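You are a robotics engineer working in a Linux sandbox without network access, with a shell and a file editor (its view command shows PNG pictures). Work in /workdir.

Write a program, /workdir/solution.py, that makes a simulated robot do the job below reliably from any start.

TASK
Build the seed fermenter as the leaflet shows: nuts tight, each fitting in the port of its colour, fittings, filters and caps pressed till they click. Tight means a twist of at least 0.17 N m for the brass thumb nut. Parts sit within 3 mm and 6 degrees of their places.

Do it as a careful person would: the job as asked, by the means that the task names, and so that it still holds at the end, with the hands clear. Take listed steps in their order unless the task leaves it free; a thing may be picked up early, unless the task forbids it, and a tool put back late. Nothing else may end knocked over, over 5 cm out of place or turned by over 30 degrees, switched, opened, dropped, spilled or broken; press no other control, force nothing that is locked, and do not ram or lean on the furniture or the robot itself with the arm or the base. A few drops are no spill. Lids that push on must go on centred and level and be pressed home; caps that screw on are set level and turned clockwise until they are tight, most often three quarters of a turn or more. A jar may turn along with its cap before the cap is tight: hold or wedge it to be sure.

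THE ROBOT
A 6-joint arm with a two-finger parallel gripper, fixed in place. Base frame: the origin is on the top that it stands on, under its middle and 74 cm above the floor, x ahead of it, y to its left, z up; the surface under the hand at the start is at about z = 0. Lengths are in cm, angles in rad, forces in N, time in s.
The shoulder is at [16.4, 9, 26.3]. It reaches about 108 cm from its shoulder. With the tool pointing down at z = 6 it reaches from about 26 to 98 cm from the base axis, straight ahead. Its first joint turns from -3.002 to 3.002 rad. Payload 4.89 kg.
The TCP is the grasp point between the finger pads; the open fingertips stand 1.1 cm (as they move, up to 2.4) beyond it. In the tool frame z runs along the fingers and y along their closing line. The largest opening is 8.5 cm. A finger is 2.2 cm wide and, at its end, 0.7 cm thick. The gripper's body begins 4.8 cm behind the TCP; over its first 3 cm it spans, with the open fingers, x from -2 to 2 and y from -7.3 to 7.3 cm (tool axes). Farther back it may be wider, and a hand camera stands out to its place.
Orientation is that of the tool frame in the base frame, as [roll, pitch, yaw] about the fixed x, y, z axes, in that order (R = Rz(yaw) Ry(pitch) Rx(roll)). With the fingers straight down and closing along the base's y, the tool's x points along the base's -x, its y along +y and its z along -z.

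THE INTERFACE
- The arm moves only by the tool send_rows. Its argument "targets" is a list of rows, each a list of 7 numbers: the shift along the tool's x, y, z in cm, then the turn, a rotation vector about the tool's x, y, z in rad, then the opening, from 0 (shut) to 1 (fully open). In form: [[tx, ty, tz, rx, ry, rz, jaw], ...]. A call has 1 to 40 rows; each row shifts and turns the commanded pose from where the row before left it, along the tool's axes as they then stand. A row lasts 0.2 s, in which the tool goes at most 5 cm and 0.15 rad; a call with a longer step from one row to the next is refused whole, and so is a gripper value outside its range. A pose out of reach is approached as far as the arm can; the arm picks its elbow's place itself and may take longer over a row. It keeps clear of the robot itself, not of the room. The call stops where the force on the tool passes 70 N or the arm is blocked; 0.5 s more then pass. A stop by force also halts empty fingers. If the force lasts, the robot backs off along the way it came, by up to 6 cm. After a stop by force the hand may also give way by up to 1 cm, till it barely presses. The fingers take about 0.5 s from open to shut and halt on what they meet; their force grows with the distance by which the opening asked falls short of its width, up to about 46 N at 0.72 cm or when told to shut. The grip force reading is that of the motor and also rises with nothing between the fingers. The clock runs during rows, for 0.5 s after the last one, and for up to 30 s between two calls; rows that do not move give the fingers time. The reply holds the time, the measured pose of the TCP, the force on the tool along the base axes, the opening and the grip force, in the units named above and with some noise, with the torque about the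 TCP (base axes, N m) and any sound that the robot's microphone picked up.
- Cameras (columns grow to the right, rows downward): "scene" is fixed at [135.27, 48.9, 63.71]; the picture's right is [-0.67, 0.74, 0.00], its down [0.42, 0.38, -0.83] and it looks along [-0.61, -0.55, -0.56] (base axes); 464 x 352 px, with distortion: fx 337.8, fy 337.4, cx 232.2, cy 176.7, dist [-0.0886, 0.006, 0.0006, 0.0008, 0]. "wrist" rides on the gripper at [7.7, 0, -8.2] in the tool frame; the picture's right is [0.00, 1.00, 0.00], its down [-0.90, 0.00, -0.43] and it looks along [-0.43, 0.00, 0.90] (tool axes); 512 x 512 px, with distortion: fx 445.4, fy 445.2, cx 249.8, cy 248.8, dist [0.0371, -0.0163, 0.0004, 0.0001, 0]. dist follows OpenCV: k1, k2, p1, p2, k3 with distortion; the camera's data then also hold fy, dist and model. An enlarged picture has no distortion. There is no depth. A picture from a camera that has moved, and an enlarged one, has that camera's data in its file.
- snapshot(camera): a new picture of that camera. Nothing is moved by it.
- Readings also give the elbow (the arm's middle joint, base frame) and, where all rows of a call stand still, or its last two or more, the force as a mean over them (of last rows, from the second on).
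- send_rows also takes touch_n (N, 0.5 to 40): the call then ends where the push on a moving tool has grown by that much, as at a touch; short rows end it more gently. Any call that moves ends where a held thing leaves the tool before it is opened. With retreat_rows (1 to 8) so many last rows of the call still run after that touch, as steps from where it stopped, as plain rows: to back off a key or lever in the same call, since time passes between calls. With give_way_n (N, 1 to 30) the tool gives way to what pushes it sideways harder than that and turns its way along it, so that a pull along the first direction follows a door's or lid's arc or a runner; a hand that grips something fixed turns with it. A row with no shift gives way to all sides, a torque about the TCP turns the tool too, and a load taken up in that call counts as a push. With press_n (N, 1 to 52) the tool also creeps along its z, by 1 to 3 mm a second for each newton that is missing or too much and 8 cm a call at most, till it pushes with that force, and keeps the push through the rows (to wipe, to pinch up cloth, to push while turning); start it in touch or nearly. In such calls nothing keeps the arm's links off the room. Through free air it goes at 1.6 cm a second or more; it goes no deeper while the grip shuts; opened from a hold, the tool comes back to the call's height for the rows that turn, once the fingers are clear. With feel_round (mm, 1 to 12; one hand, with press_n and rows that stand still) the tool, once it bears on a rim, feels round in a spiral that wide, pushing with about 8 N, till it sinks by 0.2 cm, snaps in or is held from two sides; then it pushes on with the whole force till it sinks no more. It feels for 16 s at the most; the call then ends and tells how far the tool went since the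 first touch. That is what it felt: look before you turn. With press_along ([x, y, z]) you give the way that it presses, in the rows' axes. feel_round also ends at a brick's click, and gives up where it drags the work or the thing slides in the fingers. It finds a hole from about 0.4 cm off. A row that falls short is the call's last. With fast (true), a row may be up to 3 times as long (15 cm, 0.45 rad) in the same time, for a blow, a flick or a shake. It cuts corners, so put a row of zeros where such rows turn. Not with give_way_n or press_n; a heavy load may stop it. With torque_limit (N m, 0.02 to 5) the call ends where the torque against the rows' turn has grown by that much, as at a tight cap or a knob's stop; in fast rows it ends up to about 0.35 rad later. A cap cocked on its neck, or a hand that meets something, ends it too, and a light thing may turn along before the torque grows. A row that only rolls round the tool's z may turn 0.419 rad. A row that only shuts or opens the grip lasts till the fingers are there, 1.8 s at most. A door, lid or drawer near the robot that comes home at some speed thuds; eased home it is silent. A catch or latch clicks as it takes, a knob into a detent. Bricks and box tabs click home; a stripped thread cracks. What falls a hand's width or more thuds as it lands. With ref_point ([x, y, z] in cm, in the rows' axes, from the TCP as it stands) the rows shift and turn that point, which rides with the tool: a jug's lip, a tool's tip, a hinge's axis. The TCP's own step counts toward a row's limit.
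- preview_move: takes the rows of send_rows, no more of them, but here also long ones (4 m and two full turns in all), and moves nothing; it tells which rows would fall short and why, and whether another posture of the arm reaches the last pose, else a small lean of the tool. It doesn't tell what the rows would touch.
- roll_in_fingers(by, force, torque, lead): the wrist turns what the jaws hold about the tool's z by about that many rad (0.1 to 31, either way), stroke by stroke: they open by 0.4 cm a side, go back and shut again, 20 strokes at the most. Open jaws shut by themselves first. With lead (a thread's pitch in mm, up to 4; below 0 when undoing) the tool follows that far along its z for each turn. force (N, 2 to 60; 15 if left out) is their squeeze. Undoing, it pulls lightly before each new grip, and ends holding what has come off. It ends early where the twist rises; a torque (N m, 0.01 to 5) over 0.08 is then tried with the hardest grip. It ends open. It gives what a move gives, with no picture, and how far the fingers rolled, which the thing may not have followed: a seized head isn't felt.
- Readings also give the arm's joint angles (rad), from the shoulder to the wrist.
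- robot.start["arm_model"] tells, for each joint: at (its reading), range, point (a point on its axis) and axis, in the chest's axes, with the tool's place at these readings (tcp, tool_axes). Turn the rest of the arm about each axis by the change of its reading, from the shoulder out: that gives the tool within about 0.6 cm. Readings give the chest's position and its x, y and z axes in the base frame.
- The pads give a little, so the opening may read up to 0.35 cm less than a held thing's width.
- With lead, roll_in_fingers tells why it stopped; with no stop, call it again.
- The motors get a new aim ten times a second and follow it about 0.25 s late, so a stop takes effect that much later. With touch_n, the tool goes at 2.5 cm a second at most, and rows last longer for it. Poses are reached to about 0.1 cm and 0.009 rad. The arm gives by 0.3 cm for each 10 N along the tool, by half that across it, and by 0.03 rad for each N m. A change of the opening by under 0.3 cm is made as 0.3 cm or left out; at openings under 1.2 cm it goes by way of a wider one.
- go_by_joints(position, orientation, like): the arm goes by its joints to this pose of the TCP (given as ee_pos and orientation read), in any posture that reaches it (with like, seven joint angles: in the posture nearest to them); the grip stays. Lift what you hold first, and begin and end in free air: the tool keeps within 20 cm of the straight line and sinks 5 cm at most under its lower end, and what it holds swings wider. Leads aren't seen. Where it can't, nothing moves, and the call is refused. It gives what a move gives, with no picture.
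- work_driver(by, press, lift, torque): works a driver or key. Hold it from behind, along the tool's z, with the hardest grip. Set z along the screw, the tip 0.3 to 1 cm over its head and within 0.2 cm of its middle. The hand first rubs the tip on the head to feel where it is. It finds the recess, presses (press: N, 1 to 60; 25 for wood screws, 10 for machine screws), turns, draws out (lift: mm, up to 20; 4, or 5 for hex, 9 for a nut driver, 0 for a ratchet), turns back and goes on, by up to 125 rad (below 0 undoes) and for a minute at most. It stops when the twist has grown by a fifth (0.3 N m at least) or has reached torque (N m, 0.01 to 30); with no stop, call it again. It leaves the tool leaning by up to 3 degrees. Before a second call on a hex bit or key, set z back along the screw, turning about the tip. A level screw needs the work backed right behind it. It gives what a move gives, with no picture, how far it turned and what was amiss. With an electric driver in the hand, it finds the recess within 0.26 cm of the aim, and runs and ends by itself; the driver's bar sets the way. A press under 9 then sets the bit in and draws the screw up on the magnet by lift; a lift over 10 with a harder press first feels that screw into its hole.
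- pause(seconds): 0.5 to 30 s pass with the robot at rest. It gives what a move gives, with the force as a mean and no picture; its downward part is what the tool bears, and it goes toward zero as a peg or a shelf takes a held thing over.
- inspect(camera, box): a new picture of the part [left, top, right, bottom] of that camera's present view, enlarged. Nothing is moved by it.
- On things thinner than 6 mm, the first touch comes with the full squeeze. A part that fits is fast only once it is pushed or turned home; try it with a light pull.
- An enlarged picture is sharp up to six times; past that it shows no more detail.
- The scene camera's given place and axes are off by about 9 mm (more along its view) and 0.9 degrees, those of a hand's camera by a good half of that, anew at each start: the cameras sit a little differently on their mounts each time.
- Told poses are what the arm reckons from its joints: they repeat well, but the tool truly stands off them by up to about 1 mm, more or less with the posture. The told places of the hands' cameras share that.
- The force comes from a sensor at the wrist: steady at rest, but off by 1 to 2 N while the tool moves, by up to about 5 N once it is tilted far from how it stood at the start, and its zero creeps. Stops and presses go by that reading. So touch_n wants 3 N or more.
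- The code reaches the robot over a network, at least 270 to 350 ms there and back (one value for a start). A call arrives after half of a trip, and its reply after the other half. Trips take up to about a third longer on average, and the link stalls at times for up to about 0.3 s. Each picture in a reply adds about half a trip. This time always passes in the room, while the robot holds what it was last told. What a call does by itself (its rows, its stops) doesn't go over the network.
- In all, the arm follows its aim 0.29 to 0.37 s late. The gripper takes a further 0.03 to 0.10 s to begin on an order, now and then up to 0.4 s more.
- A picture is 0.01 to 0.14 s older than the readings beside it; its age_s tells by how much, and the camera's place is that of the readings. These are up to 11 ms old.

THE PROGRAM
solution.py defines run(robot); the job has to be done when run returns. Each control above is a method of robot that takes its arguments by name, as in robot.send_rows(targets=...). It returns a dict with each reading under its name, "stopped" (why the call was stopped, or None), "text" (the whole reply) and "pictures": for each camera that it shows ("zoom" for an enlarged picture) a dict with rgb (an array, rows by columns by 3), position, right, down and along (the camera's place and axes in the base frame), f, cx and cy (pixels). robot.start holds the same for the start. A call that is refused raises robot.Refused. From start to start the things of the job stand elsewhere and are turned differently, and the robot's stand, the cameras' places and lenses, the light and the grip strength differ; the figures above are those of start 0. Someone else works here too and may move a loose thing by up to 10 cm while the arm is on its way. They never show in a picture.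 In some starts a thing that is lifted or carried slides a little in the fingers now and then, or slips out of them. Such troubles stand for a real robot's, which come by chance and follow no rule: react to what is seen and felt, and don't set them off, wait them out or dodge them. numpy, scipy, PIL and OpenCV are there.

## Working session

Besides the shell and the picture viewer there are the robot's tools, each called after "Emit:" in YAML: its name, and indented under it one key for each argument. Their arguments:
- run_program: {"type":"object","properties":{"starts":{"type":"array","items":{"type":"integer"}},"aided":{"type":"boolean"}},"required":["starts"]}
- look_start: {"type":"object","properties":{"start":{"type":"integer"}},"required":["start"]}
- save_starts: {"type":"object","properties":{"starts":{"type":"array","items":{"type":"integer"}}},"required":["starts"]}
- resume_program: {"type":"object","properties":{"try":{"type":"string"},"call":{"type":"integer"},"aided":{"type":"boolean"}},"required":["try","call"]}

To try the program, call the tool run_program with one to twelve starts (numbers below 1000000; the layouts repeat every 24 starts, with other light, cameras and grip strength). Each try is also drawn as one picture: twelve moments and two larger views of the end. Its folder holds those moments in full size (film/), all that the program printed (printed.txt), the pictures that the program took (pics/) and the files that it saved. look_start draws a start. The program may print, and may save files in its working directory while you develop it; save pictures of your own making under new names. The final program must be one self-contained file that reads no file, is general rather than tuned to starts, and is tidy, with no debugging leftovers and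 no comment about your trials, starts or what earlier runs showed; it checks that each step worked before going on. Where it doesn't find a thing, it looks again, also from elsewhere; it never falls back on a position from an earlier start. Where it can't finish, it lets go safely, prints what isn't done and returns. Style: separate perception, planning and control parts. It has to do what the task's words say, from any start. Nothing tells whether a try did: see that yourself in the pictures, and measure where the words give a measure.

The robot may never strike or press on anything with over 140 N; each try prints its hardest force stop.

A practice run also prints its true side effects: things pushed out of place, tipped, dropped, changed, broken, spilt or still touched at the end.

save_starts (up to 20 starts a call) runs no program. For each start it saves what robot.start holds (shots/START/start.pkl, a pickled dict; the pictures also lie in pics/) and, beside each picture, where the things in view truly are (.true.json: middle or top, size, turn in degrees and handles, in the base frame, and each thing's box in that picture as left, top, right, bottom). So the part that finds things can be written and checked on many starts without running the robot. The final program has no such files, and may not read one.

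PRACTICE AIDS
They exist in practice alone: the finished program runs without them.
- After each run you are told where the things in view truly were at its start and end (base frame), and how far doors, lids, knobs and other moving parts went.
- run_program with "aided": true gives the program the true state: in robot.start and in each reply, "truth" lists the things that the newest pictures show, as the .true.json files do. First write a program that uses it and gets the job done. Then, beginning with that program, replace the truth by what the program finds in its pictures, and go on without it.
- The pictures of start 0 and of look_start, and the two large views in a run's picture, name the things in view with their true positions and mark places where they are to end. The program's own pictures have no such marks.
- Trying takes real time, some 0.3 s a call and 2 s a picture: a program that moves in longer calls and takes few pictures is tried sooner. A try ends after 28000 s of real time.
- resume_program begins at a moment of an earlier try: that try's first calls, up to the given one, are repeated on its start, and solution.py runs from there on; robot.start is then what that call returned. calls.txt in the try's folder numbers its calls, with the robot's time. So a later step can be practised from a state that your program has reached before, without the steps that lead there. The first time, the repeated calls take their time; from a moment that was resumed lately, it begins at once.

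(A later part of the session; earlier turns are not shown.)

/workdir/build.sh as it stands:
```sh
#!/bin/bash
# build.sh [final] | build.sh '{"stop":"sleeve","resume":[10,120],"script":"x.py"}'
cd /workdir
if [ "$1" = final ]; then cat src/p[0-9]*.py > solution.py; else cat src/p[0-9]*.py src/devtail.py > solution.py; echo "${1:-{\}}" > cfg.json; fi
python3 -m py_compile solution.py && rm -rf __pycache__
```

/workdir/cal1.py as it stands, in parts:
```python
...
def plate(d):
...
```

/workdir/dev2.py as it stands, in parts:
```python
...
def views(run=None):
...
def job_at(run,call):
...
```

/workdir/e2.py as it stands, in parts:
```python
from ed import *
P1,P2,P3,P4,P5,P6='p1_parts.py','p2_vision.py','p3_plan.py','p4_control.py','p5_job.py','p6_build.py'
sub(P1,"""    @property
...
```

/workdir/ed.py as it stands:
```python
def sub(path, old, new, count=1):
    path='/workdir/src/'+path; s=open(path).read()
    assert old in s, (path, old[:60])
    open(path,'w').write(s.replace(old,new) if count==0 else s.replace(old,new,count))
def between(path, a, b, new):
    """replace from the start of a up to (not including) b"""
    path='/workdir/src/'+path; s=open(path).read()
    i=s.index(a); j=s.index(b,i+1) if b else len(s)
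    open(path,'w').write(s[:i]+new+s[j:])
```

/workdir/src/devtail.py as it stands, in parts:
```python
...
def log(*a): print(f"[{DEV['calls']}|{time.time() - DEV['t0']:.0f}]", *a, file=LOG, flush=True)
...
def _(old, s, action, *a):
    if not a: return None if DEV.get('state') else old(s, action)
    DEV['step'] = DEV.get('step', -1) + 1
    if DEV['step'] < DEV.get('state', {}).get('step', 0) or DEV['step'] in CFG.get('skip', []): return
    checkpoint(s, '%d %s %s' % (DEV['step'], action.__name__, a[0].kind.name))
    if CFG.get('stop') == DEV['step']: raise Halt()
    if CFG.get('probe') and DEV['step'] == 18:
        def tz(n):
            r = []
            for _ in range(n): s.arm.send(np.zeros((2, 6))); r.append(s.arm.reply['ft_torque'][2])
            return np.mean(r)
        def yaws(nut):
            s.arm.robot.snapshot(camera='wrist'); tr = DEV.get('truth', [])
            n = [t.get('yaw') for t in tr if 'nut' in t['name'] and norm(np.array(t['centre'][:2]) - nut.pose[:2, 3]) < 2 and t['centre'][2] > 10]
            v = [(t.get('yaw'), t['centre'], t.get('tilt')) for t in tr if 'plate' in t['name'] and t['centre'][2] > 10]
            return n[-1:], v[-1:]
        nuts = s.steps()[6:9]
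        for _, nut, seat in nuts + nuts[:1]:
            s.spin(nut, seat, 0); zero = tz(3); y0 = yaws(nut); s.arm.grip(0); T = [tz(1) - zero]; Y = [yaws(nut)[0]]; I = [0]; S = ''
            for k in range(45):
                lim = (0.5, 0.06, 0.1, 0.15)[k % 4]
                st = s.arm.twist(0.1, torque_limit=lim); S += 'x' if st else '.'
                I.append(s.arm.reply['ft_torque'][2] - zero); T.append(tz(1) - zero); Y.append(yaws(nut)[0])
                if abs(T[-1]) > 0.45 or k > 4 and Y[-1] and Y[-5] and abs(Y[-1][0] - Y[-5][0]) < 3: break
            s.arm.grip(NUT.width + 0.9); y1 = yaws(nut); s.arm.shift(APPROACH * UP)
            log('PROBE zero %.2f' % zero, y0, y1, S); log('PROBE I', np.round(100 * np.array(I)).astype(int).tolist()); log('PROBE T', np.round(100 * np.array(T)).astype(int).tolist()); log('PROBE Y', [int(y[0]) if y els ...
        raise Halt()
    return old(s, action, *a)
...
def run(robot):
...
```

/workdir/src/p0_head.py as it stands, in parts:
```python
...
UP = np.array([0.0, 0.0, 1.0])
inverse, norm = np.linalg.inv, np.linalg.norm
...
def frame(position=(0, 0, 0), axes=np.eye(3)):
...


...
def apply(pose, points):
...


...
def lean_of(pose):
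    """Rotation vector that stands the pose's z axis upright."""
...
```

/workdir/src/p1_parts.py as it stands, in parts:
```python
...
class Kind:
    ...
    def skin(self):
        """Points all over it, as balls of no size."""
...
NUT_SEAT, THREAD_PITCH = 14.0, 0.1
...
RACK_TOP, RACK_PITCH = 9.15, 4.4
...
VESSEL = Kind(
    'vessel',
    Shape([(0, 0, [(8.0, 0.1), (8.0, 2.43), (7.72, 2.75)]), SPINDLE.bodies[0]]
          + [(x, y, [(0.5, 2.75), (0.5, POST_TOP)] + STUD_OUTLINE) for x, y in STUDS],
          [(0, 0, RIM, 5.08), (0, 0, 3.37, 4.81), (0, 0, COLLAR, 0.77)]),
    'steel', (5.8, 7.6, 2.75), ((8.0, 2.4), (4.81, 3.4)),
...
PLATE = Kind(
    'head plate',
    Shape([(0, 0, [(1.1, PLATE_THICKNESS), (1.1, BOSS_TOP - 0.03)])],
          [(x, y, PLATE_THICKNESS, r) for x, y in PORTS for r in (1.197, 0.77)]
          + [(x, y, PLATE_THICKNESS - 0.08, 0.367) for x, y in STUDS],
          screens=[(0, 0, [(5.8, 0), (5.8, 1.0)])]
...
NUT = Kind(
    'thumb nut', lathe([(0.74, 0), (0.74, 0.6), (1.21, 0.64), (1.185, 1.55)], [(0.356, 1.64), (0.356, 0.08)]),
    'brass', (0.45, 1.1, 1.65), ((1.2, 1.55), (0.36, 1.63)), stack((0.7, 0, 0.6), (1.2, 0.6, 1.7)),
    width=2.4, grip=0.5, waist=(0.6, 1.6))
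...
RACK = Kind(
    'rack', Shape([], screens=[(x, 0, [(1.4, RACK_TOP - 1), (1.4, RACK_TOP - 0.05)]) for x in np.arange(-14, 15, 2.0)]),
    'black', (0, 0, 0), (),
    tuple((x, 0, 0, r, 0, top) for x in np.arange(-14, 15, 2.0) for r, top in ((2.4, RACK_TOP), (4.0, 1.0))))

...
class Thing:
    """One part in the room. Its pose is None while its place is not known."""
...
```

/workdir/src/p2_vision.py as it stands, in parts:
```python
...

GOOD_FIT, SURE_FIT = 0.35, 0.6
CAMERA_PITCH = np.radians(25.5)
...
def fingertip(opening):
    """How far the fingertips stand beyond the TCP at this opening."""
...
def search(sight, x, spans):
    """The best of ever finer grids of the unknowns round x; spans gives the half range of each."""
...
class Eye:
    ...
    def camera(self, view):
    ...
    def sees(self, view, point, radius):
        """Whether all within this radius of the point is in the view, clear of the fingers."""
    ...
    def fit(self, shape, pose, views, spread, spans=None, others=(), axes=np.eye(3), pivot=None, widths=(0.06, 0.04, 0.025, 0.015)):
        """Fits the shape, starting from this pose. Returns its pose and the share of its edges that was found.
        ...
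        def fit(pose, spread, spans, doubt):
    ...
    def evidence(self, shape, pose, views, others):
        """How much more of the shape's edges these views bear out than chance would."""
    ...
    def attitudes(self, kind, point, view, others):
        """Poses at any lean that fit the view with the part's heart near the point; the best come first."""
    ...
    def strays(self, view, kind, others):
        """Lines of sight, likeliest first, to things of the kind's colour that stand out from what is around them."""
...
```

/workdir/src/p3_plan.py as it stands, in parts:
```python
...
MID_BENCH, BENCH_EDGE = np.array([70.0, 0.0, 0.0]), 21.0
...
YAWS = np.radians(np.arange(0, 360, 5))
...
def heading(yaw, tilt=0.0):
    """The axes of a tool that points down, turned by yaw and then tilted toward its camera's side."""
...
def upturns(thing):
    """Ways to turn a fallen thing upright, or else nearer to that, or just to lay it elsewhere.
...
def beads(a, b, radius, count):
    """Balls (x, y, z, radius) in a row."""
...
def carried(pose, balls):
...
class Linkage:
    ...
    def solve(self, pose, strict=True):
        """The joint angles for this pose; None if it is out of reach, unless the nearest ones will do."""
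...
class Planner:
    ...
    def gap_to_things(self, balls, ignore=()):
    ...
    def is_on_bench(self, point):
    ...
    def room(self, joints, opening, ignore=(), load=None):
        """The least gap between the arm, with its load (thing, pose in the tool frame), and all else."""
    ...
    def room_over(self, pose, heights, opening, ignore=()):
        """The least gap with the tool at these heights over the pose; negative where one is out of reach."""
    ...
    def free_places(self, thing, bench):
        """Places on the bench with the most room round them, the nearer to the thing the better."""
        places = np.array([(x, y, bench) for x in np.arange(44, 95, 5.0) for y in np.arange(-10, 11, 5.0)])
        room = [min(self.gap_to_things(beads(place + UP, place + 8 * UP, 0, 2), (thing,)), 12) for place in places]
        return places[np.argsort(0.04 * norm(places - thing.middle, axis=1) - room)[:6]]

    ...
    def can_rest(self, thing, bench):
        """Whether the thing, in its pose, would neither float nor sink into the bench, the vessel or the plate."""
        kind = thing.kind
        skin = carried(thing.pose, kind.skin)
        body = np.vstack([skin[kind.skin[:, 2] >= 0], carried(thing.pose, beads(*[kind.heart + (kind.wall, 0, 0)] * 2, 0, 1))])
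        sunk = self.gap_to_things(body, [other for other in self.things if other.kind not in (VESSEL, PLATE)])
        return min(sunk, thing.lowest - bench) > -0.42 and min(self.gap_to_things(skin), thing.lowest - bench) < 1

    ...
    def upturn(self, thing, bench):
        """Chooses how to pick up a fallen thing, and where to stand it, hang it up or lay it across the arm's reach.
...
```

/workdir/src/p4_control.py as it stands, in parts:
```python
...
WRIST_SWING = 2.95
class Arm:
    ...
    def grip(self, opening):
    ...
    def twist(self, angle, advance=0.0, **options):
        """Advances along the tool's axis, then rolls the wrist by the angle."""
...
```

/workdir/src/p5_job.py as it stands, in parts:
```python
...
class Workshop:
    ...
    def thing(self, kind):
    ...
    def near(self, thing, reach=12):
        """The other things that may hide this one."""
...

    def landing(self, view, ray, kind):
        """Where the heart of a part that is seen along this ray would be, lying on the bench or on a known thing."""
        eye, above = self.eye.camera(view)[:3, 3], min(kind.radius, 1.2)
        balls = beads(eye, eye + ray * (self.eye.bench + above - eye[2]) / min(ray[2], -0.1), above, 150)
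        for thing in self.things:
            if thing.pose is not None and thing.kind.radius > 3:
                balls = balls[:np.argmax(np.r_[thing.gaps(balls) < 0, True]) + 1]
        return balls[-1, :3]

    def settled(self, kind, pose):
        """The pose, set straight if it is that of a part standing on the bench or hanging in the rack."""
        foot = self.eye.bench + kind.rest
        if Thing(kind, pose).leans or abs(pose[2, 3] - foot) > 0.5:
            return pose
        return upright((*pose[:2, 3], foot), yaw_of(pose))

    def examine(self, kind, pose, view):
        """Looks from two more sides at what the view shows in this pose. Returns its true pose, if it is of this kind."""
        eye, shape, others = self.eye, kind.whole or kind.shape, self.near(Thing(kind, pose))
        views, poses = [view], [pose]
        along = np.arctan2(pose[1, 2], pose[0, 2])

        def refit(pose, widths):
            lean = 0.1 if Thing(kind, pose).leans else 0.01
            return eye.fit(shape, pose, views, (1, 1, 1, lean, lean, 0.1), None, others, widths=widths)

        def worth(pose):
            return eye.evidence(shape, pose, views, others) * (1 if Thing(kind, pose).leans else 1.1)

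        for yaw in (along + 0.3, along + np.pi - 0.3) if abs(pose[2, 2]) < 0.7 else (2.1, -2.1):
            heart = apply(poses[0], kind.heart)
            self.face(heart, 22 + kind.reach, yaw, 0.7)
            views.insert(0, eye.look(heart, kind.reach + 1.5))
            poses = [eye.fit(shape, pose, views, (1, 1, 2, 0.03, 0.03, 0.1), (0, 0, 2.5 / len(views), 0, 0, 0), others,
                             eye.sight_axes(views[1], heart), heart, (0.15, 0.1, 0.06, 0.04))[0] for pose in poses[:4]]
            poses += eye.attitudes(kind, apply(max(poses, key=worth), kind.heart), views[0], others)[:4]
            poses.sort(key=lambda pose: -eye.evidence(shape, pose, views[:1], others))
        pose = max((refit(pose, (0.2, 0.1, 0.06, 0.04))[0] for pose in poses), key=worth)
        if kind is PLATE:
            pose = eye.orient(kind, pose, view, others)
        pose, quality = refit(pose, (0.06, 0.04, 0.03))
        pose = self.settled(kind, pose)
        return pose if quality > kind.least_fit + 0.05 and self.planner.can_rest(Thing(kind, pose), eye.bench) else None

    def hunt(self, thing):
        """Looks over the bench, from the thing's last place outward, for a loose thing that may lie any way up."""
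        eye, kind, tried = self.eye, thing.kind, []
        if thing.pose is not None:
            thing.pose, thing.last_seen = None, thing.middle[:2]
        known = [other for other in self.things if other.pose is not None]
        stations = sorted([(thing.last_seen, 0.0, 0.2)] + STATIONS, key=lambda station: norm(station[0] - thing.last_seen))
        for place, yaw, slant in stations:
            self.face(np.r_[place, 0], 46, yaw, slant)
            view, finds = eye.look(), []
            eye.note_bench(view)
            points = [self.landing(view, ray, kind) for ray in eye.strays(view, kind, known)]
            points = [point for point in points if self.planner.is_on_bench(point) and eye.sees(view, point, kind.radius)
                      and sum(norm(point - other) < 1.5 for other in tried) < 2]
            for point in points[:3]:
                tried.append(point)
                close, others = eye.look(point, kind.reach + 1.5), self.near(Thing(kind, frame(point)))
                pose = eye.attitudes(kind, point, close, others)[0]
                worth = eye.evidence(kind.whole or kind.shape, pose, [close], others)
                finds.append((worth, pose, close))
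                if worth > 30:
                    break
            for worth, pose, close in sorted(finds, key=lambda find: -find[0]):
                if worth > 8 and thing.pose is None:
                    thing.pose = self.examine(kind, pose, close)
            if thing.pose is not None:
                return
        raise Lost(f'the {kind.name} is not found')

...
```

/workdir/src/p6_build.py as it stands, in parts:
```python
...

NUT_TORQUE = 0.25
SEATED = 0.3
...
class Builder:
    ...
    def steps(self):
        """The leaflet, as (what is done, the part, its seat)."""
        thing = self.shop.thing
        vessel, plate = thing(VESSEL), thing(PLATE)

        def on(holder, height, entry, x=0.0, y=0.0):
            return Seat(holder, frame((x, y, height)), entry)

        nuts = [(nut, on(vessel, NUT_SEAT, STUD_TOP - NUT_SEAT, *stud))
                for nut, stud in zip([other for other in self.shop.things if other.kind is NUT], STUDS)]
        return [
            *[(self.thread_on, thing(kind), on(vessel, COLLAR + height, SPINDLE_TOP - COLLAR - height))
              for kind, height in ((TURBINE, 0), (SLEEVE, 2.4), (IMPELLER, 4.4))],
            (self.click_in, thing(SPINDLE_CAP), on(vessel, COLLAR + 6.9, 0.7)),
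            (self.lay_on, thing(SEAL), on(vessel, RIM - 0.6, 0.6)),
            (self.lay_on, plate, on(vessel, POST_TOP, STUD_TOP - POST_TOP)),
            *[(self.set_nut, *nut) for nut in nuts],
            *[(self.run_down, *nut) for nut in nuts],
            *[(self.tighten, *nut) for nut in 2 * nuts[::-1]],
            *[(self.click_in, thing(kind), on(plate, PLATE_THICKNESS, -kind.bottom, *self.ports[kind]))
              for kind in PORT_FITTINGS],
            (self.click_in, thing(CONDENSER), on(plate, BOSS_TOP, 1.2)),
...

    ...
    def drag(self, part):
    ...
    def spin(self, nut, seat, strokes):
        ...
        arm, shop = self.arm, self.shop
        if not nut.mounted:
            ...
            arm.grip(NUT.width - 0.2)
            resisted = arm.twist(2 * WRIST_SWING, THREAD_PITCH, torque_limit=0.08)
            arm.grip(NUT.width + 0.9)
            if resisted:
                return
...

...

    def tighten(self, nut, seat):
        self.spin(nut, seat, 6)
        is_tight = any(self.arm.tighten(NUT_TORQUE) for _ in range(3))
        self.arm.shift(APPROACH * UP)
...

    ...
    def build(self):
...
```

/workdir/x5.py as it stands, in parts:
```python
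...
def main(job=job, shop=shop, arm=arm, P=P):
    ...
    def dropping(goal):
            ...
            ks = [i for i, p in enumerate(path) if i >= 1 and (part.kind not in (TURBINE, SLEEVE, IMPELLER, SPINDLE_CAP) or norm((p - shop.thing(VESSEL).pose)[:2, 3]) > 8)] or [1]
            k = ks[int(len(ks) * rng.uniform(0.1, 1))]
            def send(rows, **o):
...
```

```bash
cd /workdir; cat > a_.py <<'E'
import re,glob,numpy as np
rows=[]
for f in sorted(glob.glob('runs/0[23][0-9]_*/log.txt')):
    if int(f[5:8])<28: continue
    for l in open(f):
        m=re.search(r'EXAMINE (.*?) \[([-\d. ]+)\] lean (\d+) low (\S+) q (\S+) (\[.*\])',l)
        if m:
            p=np.array(m[2].split(),float); tr=eval(m[6])
            if tr: rows.append((float(m[5]),m[1],round(min(np.linalg.norm(p-t[1]) for t in tr),1),int(m[3]),[t[2] for t in sorted(tr,key=lambda t:np.linalg.norm(p-t[1]))][0],f[5:-8]))
rows.sort()
print(len(rows))
for r in rows:
    if r[0]<0.62 or r[2]>4: print(r)
E
python3 a_.py
```

```text
171
(0.4, 'thumb nut', np.float64(1.7), 90, 51, '034_start6')
(0.41, 'thumb nut', np.float64(7.6), 52, 51, '034_start6')
(0.42, 'blanking bung', np.float64(17.9), 81, 0, '028_start9')
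(0.44, 'sleeve', np.float64(16.0), 95, 0, '028_start9')
(0.46, 'blanking bung', np.float64(1.9), 35, 0, '028_start9')
(0.46, 'sleeve', np.float64(25.9), 83, 0, '028_start9')
(0.46, 'thumb nut', np.float64(1.6), 2, 0, '028_start2')
(0.47, 'thumb nut', np.float64(1.5), 2, 0, '028_start2')
(0.48, 'sleeve', np.float64(16.0), 92, 0, '028_start9')
(0.48, 'thumb nut', np.float64(1.5), 2, 0, '028_start2')
(0.48, 'thumb nut', np.float64(1.6), 1, 0, '028_start2')
(0.49, 'thumb nut', np.float64(0.9), 0, 0, '028_start2')
(0.52, 'blanking bung', np.float64(21.6), 56, 0, '028_start9')
(0.53, 'blanking bung', np.float64(13.6), 55, 0, '028_start9')
(0.54, 'blanking bung', np.float64(21.7), 56, 0, '028_start9')
(0.55, 'temperature sensor', np.float64(4.0), 89, 90, '028_start3')
(0.56, 'air sparger', np.float64(4.1), 90, 90, '028_start3')
(0.56, 'sample pipe', np.float64(4.1), 91, 90, '028_start3')
(0.57, 'air sparger', np.float64(4.1), 90, 90, '028_start3')
(0.57, 'sleeve', np.float64(14.6), 96, 0, '028_start9')
(0.59, 'thumb nut', np.float64(0.1), 91, 90, '028_start1')
(0.6, 'temperature sensor', np.float64(3.9), 90, 90, '028_start3')
(0.61, 'air sparger', np.float64(4.4), 90, 90, '028_start1')
(0.61, 'thumb nut', np.float64(0.3), 177, 180, '028_start7')
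(0.61, 'thumb nut', np.float64(7.5), 174, 0, '028_start5')
(0.62, 'blanking bung', np.float64(13.0), 1, 0, '028_start9')
(0.62, 'sample pipe', np.float64(39.5), 89, 0, '028_start9')
(0.62, 'thumb nut', np.float64(7.5), 174, 0, '028_start5')
(0.62, 'thumb nut', np.float64(7.7), 179, 0, '028_start9')
(0.62, 'thumb nut', np.float64(7.7), 180, 0, '028_start9')
(0.62, 'thumb nut', np.float64(7.8), 178, 0, '028_start9')
(0.63, 'thumb nut', np.float64(7.7), 179, 0, '028_start9')
(0.64, 'thumb nut', np.float64(7.7), 179, 0, '028_start9')
(0.64, 'thumb nut', np.float64(7.7), 179, 0, '028_start9')
(0.65, 'air sparger', np.float64(4.4), 90, 90, '028_start1')
(0.65, 'sample pipe', np.float64(4.2), 0, 0, '028_start1')
(0.65, 'thumb nut', np.float64(7.7), 179, 0, '028_start9')
(0.66, 'thumb nut', np.float64(7.5), 174, 0, '028_start5')
(0.66, 'thumb nut', np.float64(7.5), 174, 0, '028_start5')
(0.66, 'thumb nut', np.float64(7.6), 174, 0, '028_start5')
(0.66, 'thumb nut', np.float64(7.7), 179, 0, '028_start9')
(0.66, 'thumb nut', np.float64(7.7), 179, 0, '028_start9')
(0.66, 'thumb nut', np.float64(7.7), 180, 0, '028_start9')
(0.67, 'thumb nut', np.float64(7.5), 173, 0, '028_start5')
(0.67, 'thumb nut', np.float64(7.5), 174, 0, '028_start5')
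(0.67, 'thumb nut', np.float64(7.5), 174, 0, '028_start5')
(0.67, 'thumb nut', np.float64(7.5), 174, 0, '028_start5')
(0.67, 'thumb nut', np.float64(7.5), 174, 0, '028_start5')
(0.67, 'thumb nut', np.float64(7.5), 174, 0, '028_start5')
(0.67, 'thumb nut', np.float64(7.5), 174, 0, '028_start5')
(0.67, 'thumb nut', np.float64(7.5), 174, 0, '028_start5')
(0.67, 'thumb nut', np.float64(7.5), 174, 0, '028_start5')
(0.67, 'thumb nut', np.float64(7.5), 174, 0, '028_start5')
(0.67, 'thumb nut', np.float64(7.5), 174, 0, '028_start5')
(0.67, 'thumb nut', np.float64(7.5), 174, 0, '028_start5')
(0.67, 'thumb nut', np.float64(7.5), 174, 0, '028_start5')
(0.67, 'thumb nut', np.float64(7.5), 174, 0, '028_start5')
(0.67, 'thumb nut', np.float64(7.5), 174, 0, '028_start5')
(0.67, 'thumb nut', np.float64(7.5), 174, 0, '028_start5')
(0.67, 'thumb nut', np.float64(7.5), 174, 0, '028_start5')
(0.67, 'thumb nut', np.float64(7.5), 174, 0, '028_start5')
(0.67, 'thumb nut', np.float64(7.5), 174, 0, '028_start5')
(0.67, 'thumb nut', np.float64(7.5), 174, 0, '028_start5')
(0.67, 'thumb nut', np.float64(7.5), 174, 0, '028_start5')
(0.67, 'thumb nut', np.float64(7.6), 174, 0, '028_start5')
(0.67, 'thumb nut', np.float64(7.6), 174, 0, '028_start5')
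(0.67, 'thumb nut', np.float64(7.7), 179, 0, '028_start9')
(0.67, 'thumb nut', np.float64(7.7), 179, 0, '028_start9')
(0.67, 'thumb nut', np.float64(7.7), 179, 0, '028_start9')
(0.67, 'thumb nut', np.float64(7.7), 179, 0, '028_start9')
(0.67, 'thumb nut', np.float64(7.7), 179, 0, '028_start9')
(0.67, 'thumb nut', np.float64(7.7), 180, 0, '028_start9')
(0.67, 'thumb nut', np.float64(7.7), 180, 0, '028_start9')
(0.67, 'thumb nut', np.float64(7.7), 180, 0, '028_start9')
(0.68, 'thumb nut', np.float64(7.5), 174, 0, '028_start5')
(0.68, 'thumb nut', np.float64(7.5), 174, 0, '028_start5')
(0.68, 'thumb nut', np.float64(7.5), 175, 0, '028_start5')
(0.68, 'thumb nut', np.float64(7.6), 180, 0, '028_start9')
(0.7, 'thumb nut', np.float64(7.7), 178, 0, '028_start9')
(0.7, 'thumb nut', np.float64(7.7), 179, 0, '028_start9')
(0.71, 'thumb nut', np.float64(7.7), 177, 0, '028_start9')
(0.71, 'thumb nut', np.float64(7.7), 178, 0, '028_start9')
(0.71, 'thumb nut', np.float64(7.7), 179, 0, '028_start9')
(0.71, 'thumb nut', np.float64(7.7), 179, 0, '028_start9')
(0.71, 'thumb nut', np.float64(7.7), 179, 0, '028_start9')
(0.72, 'thumb nut', np.float64(7.7), 178, 0, '028_start9')
(0.72, 'thumb nut', np.float64(7.7), 179, 0, '028_start9')
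(0.72, 'thumb nut', np.float64(7.7), 179, 0, '028_start9')
(0.73, 'acidity probe', np.float64(4.1), 88, 88, '028_start1')
(0.74, 'acidity probe', np.float64(4.1), 87, 88, '028_start1')
(0.74, 'acidity probe', np.float64(4.1), 88, 88, '028_start1')
(0.75, 'acidity probe', np.float64(24.5), 88, 0, '028_start9')
(0.75, 'thumb nut', np.float64(5.3), 88, 0, '028_start9')
(0.76, 'acidity probe', np.float64(4.1), 87, 88, '028_start1')
(0.76, 'acidity probe', np.float64(4.1), 88, 88, '028_start1')
(0.83, 'thumb nut', np.float64(7.8), 1, 0, '028_start9')
```

```bash
cd /workdir; cp -r src bak/src_r34 2>/dev/null; cat > e_.py <<'E'
from ed import *
sub('p1_parts.py','''    tuple((x, 0, 0, r, 0, top) for x in np.arange(-14, 15, 2.0) for r, top in ((2.4, RACK_TOP), (4.0, 1.0))))''',
'''    tuple((x, 0, 0, 2.1, 0, RACK_TOP) for x in np.arange(-14, 15, 2.0))
    + tuple((x, 0, 0, 4.0, 0, 0.6) for x in np.arange(-12, 13, 2.0))
    + tuple((ends * x, sides * y, 0, r, 0, top) for ends, sides in product((1, -1), repeat=2)
            for x, y, r, top in ((15.0, 1.1, 1.0, RACK_TOP), (14.4, 2.5, 1.6, 0.6))))''')
sub('p2_vision.py','GOOD_FIT, SURE_FIT = 0.35, 0.6','GOOD_FIT, FAIR_FIT, SURE_FIT = 0.35, 0.5, 0.6')
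between('p5_job.py','    def landing(','    def settled(','''    def landings(self, view, ray, kind):
        """Where the heart of a part that is seen along this ray may be: at the first thing on it, or as low as there is room."""
        eye, above = self.eye.camera(view)[:3, 3], min(kind.radius, 1.2)
        balls = beads(eye, eye + ray * (self.eye.bench + above - eye[2]) / min(ray[2], -0.1), above, 150)
        gaps = np.min([thing.gaps(balls) for thing in self.things if thing.pose is not None and thing.kind.radius > 3]
                      + [np.ones(len(balls))], 0)
        first, last = balls[np.argmax(np.r_[gaps[:-1] < 0, True]), :3], balls[gaps > -0.8 * above][-1, :3]
        return [first] + [last] * int(norm(last - first) > 2)

''')
sub('p5_job.py',"return pose if quality > kind.least_fit + 0.05 and self.planner.can_rest(Thing(kind, pose), eye.bench) else None",
"is_sure = quality > max(kind.least_fit + 0.05, FAIR_FIT)\n        return pose if is_sure and self.planner.can_rest(Thing(kind, pose), eye.bench) else None")
sub('p5_job.py',"points = [self.landing(view, ray, kind) for ray in eye.strays(view, kind, known)]","points = [point for ray in eye.strays(view, kind, known) for point in self.landings(view, ray, kind)]")
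sub('p5_job.py','''            for point in points[:3]:
                tried.append(point)''','''            for point in points[:4]:
                tried.append(point)''')
sub('p5_job.py','''                worth = eye.evidence(kind.whole or kind.shape, pose, [close], others)
                finds.append((worth, pose, close))
                if worth > 30:
                    break
''','''                finds.append((eye.evidence(kind.whole or kind.shape, pose, [close], others), pose, close))
''')
sub('p3_plan.py','''would neither float nor sink into the bench, the vessel or the plate."""''','''would neither float nor sink into the bench or another part."""''')
sub('p3_plan.py',"if other.kind not in (VESSEL, PLATE)])","if other.kind is RACK])")
sub('p3_plan.py','''        room = [min(self.gap_to_things(beads(place + UP, place + 8 * UP, 0, 2), (thing,)), 12) for place in places]''',
'''        room = [min(self.gap_to_things(beads(place + UP, place + 8 * UP, 0, 2), (thing,)), BENCH_EDGE - 6 - place[1], 12)
                for place in places]''')
sub('p3_plan.py','Places on the bench with the most room round them,','Places well back from the edge with the most room round them,')
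sub('p6_build.py','NUT_TORQUE = 0.25','NUT_TORQUES = (0.35, 0.35, 0.35, 0.25)')
sub('p6_build.py','for nut in 2 * nuts[::-1]]','for nut in (3 * nuts[::-1])[:-1]]')
sub('p6_build.py','any(self.arm.tighten(NUT_TORQUE) for _ in range(3))','any(self.arm.tighten(torque) for torque in NUT_TORQUES)')
sub('p6_build.py','''            resisted = arm.twist(2 * WRIST_SWING, THREAD_PITCH, torque_limit=0.08)
            arm.grip(NUT.width + 0.9)
            if resisted:''','''            stopped = arm.twist(2 * WRIST_SWING, THREAD_PITCH, torque_limit=0.08)
            arm.grip(NUT.width + 0.9)
            if stopped and 'left the tool' not in stopped:''')
sub('p6_build.py','''    def tighten(self, nut, seat):
''','''    def tighten(self, nut, seat):
        """Tightens a nut. That draws the plate down and may ease the others, so they take turns several times."""
''')
E
python3 e_.py; sed -i "s/DEV\['step'\] == 18/DEV['step'] == 20/" src/devtail.py; cat t10.py; ./build.sh '{}'
```

```text
from dev2 import *
def some(run,ns):
    V={}
    with open(rundir(run)+'/views.pkl','rb') as f:
        while len(V)<len(ns):
            try: d=pickle.load(f)
            except EOFError: break
            if d['n'] in ns: v=View.__new__(View); vars(v).update(d); v.tensors={}; V[v.n]=v
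    return V
if __name__=='__main__':
    ims=[];L=[]
    for s,n in eval(sys.argv[1]):
        v=some((27,s),[n])[n]; F=[f for f in fits((27,s)) if f['views']==[n]]; e=eye_for(v)
        for f in (F[0],max(F,key=lambda f:f['q'])):
            k=KIND[f['name']]; ims.append(overlay(e,k.whole or k.shape,f['pose'],v)); L.append('%d %d %.2f'%(s,n,f['q']))
    show(ims,4,480,labels=L)
```

```bash
cd /workdir; cat > a_.py <<'E'
from dev2 import *
V=views((34,6)); job=job_at((34,6),116); shop,eye,P=job.shop,job.eye,job.planner
nuts=[t for t in shop.things if t.kind is NUT]; print([n.pose[:3,3] for n in nuts])
nut=min(nuts,key=lambda n:norm(n.pose[:2,3]-(55.1,0.3))); nut.pose=None
known=[t for t in shop.things if t.pose is not None]
for n,c in ((131,132),(139,140),(147,148),(154,156)):
    v=V[n]; pts=[p for ray in eye.strays(v,NUT,known) for p in shop.landings(v,ray,NUT)]
    pts=[p for p in pts if P.is_on_bench(p) and eye.sees(v,p,1.2)]; print(n,np.round(pts,1).tolist())
    for p in pts[:2]:
        if norm(p[:2]-(56,-6))>4: continue
        others=shop.near(Thing(NUT,frame(p))); pose=eye.attitudes(NUT,p,V[c],others)[0]
        print('  ',Thing(NUT,pose).middle,np.degrees(norm(lean_of(pose))),eye.evidence(NUT.shape,pose,[V[c]],others))
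        if p[2]<2.5 and n==131: good=pose
pose,q=eye.fit(NUT.shape,good,[V[132],V[137],V[148]],(1,1,1,.1,.1,.1),(0,0,1,0,0,0),others,widths=(0.2,0.1,0.06,0.04,0.03)); print(q,Thing(NUT,pose).middle,lean_of(pose),Thing(NUT,pose).lowest)
nut.pose=pose; print(P.can_rest(nut,eye.bench))
r=P.upturn(nut,eye.bench); print(r and (nut.pose@r[0],r[1])); print(P.drag(nut))
E
python3 a_.py
```

```text
[array([ 71.694, -11.501,  14.54 ]), array([54.948,  0.339, -0.012]), array([56.518,  4.831, -0.012])]
131 [[55.6, -6.2, 4.4], [56.3, -6.8, 1.2], [34.9, 20.1, 1.2]]
   [55.523 -6.241  3.968] 1.0055942331944843 24.11546097324201
   [56.375 -6.924  1.153] 51.78572239200821 47.91841846322216
139 [[55.2, -6.4, 4.4], [56.4, -6.8, 1.2], [32.3, 19.8, 1.2]]
   [55.453 -6.29   4.083] 29.706451410573244 16.260956185167352
   [56.431 -6.943  1.07 ] 51.438383758526086 46.51150850577924
147 [[57.0, -6.1, 9.5], [56.3, -6.8, 1.2]]
   [57.126 -6.219  9.825] 179.39357753350524 52.97872553144181
   [56.237 -6.896  1.266] 52.009131010049146 50.63355993802945
154 [[63.7, 20.8, 1.2], [56.0, -6.2, 2.7], [28.1, 20.6, 1.2]]
   [56.126 -6.509  2.449] 56.40567158658328 22.068388585378212
0.7180114696855168 [56.271 -6.86   1.615] [ 0.806  0.377 -0.   ] 0.5369157306007244
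True
None
None
```

```bash
cd /workdir; cat >> a_.py <<'E'
pickle.dump(pose,open('v/nutpose.pkl','wb'))
thing=nut; skin=carried(thing.pose,thing.kind.skin); top=skin[skin[:,2]>thing.highest-0.2,:3].mean(0); print('top',top,apply(inverse(shop.thing(RACK).pose),top))
res=[]
for yaw,tilt in product(YAWS[::3],np.radians(np.arange(-24,70,8))):
    T=frame(top-heading(yaw,tilt)@(-np.sign(tilt),0,fingertip(0)),heading(yaw,tilt)); j=P.linkage.solve(T)
    if j is None: continue
    res.append((P.room_over(T,(0,2),0,(thing,)),np.degrees(yaw),np.degrees(tilt),P.room_over(T,(0,2),0,(thing,shop.thing(RACK)))))
print(np.array(sorted(res,reverse=True)[:6]))
res=[]
for price,grasp,p in upturns(nut):
    T=nut.pose@grasp; res.append((P.room_over(T,(0,2.5),3.6,(nut,)),price,*T[:3,2],T[0,0],P.room_over(T,(0,2.5),3.6,(nut,shop.thing(RACK)))))
print(np.array(sorted(res,reverse=True)[:8]))
E
python3 a_.py | tail -16
```

```text
None
top [56.482 -6.796  3.005] [14.302  2.514  3.017]
[[ -0.494 105.     64.     -0.431]
 [ -0.563 120.     64.      0.002]
 [ -0.582 135.     64.      0.229]
 [ -0.673  90.     56.     -0.062]
 [ -0.734 105.     56.      0.499]
 [ -0.751 135.     56.      1.518]]
[[-0.454  2.789  0.145 -0.31  -0.94  -0.398  1.391]
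 [-0.454  2.097  0.145 -0.31  -0.94  -0.398  1.391]
 [-0.454  2.789  0.145 -0.31  -0.94   0.398  1.03 ]
 [-0.454  2.097  0.145 -0.31  -0.94   0.398  1.03 ]
 [-0.873  2.111  0.074 -0.157 -0.985 -0.418  0.294]
 [-0.873  1.392  0.074 -0.157 -0.985 -0.418  0.294]
 [-0.873  1.392  0.074 -0.157 -0.985  0.418  0.294]
 [-0.876  3.553  0.212 -0.453 -0.866  0.367  1.402]]
```

```bash
cd /workdir; cat > e_.py <<'E'
from ed import *
between('p1_parts.py',"    tuple((x, 0, 0, 2.1, 0, RACK_TOP)","ALL_PARTS =",'''    tuple((x, 0, 0, 2.05, RACK_TOP - 2.5, RACK_TOP) for x in np.arange(-14, 15, 2.0))
    + tuple((x, 0, 0, 4.0, 0, 0.6) for x in np.arange(-12, 13, 2.0))
    + tuple((x, y, 0, 1.6, 0, 0.6) for x in (-14.4, 14.4) for y in (-2.5, 0, 2.5))
    + tuple((x, y, 0, 0.45, 0, RACK_TOP) for x in (-15.4, 15.4) for y in np.linspace(-1.4, 1.4, 5)))

''')
E
python3 e_.py; python3 a_.py | tail -42
```

```text
[array([ 71.694, -11.501,  14.54 ]), array([54.948,  0.339, -0.012]), array([56.518,  4.831, -0.012])]
131 [[56.2, -6.7, 1.8], [34.9, 20.1, 1.2]]
   [56.282 -6.859  1.57 ] 53.358360854921656 44.627745688123916
139 [[56.2, -6.7, 1.8], [32.3, 19.8, 1.2]]
   [56.282 -6.891  1.492] 52.067753425708354 46.79098199948708
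147 [[57.0, -6.1, 9.2], [56.3, -6.8, 1.2]]
   [57.112 -6.229  9.598] 179.61095404487847 51.15062580411369
   [56.237 -6.896  1.266] 52.009131010049146 50.63355993802945
154 [[63.7, 20.8, 1.2], [56.3, -6.7, 1.5], [28.1, 20.6, 1.2]]
   [56.374 -6.952  1.348] 55.69553542640075 41.24412833619946
0.7142423317565338 [56.27  -6.858  1.621] [ 0.812  0.378 -0.   ] 0.544175123218653
True
(array([[ 0.397, -0.907,  0.144, 55.614],
       [-0.852, -0.422, -0.31 , -5.448],
       [ 0.342, -0.   , -0.94 ,  3.32 ],
       [ 0.   ,  0.   ,  0.   ,  1.   ]]), array([[ -0.548,  -0.837,  -0.   ,  89.   ],
       [  0.837,  -0.548,   0.   , -10.   ],
       [  0.   ,   0.   ,   1.   ,  -0.012],
       [  0.   ,   0.   ,   0.   ,   1.   ]]))
None
top [56.25  -6.861  2.975] [14.062  2.49   2.987]
[[ -0.434 135.     56.      1.439]
 [ -0.434  90.     56.     -0.049]
 [ -0.434 120.     56.      1.377]
 [ -0.434 105.     56.      0.503]
 [ -0.449 105.     64.     -0.428]
 [ -0.515 120.     64.     -0.021]]
[[ 0.267  2.955  0.346 -0.743 -0.574  0.242  1.265]
 [ 0.256 18.177  0.365 -0.785 -0.5    0.211  0.574]
 [ 0.256  2.228  0.365 -0.785 -0.5    0.211  0.574]
 [ 0.236  3.627  0.271 -0.583 -0.766  0.323  1.424]
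 [ 0.23  18.001  0.346 -0.743 -0.574  0.242  1.279]
 [ 0.23   2.807  0.346 -0.743 -0.574  0.242  1.279]
 [ 0.23   2.312  0.346 -0.743 -0.574  0.242  1.279]
 [ 0.219  3.554  0.211 -0.453 -0.866  0.365  1.406]]
```

```bash
cd /workdir; sed -i 's/rng.uniform(0.1, 1)/rng.uniform(0.1, 0.6)/' x5.py; python3 - <<'E'
import json,subprocess
cfg={"script":"x5.py",**{str(n):{"seed":100+n} for n in range(12)}}
subprocess.run(['./build.sh',json.dumps(cfg)])
E
cat cfg.json | head -c 200
```

```text
{"script": "x5.py", "0": {"seed": 100}, "1": {"seed": 101}, "2": {"seed": 102}, "3": {"seed": 103}, "4": {"seed": 104}, "5": {"seed": 105}, "6": {"seed": 106}, "7": {"seed": 107}, "8": {"seed": 108}, 
```

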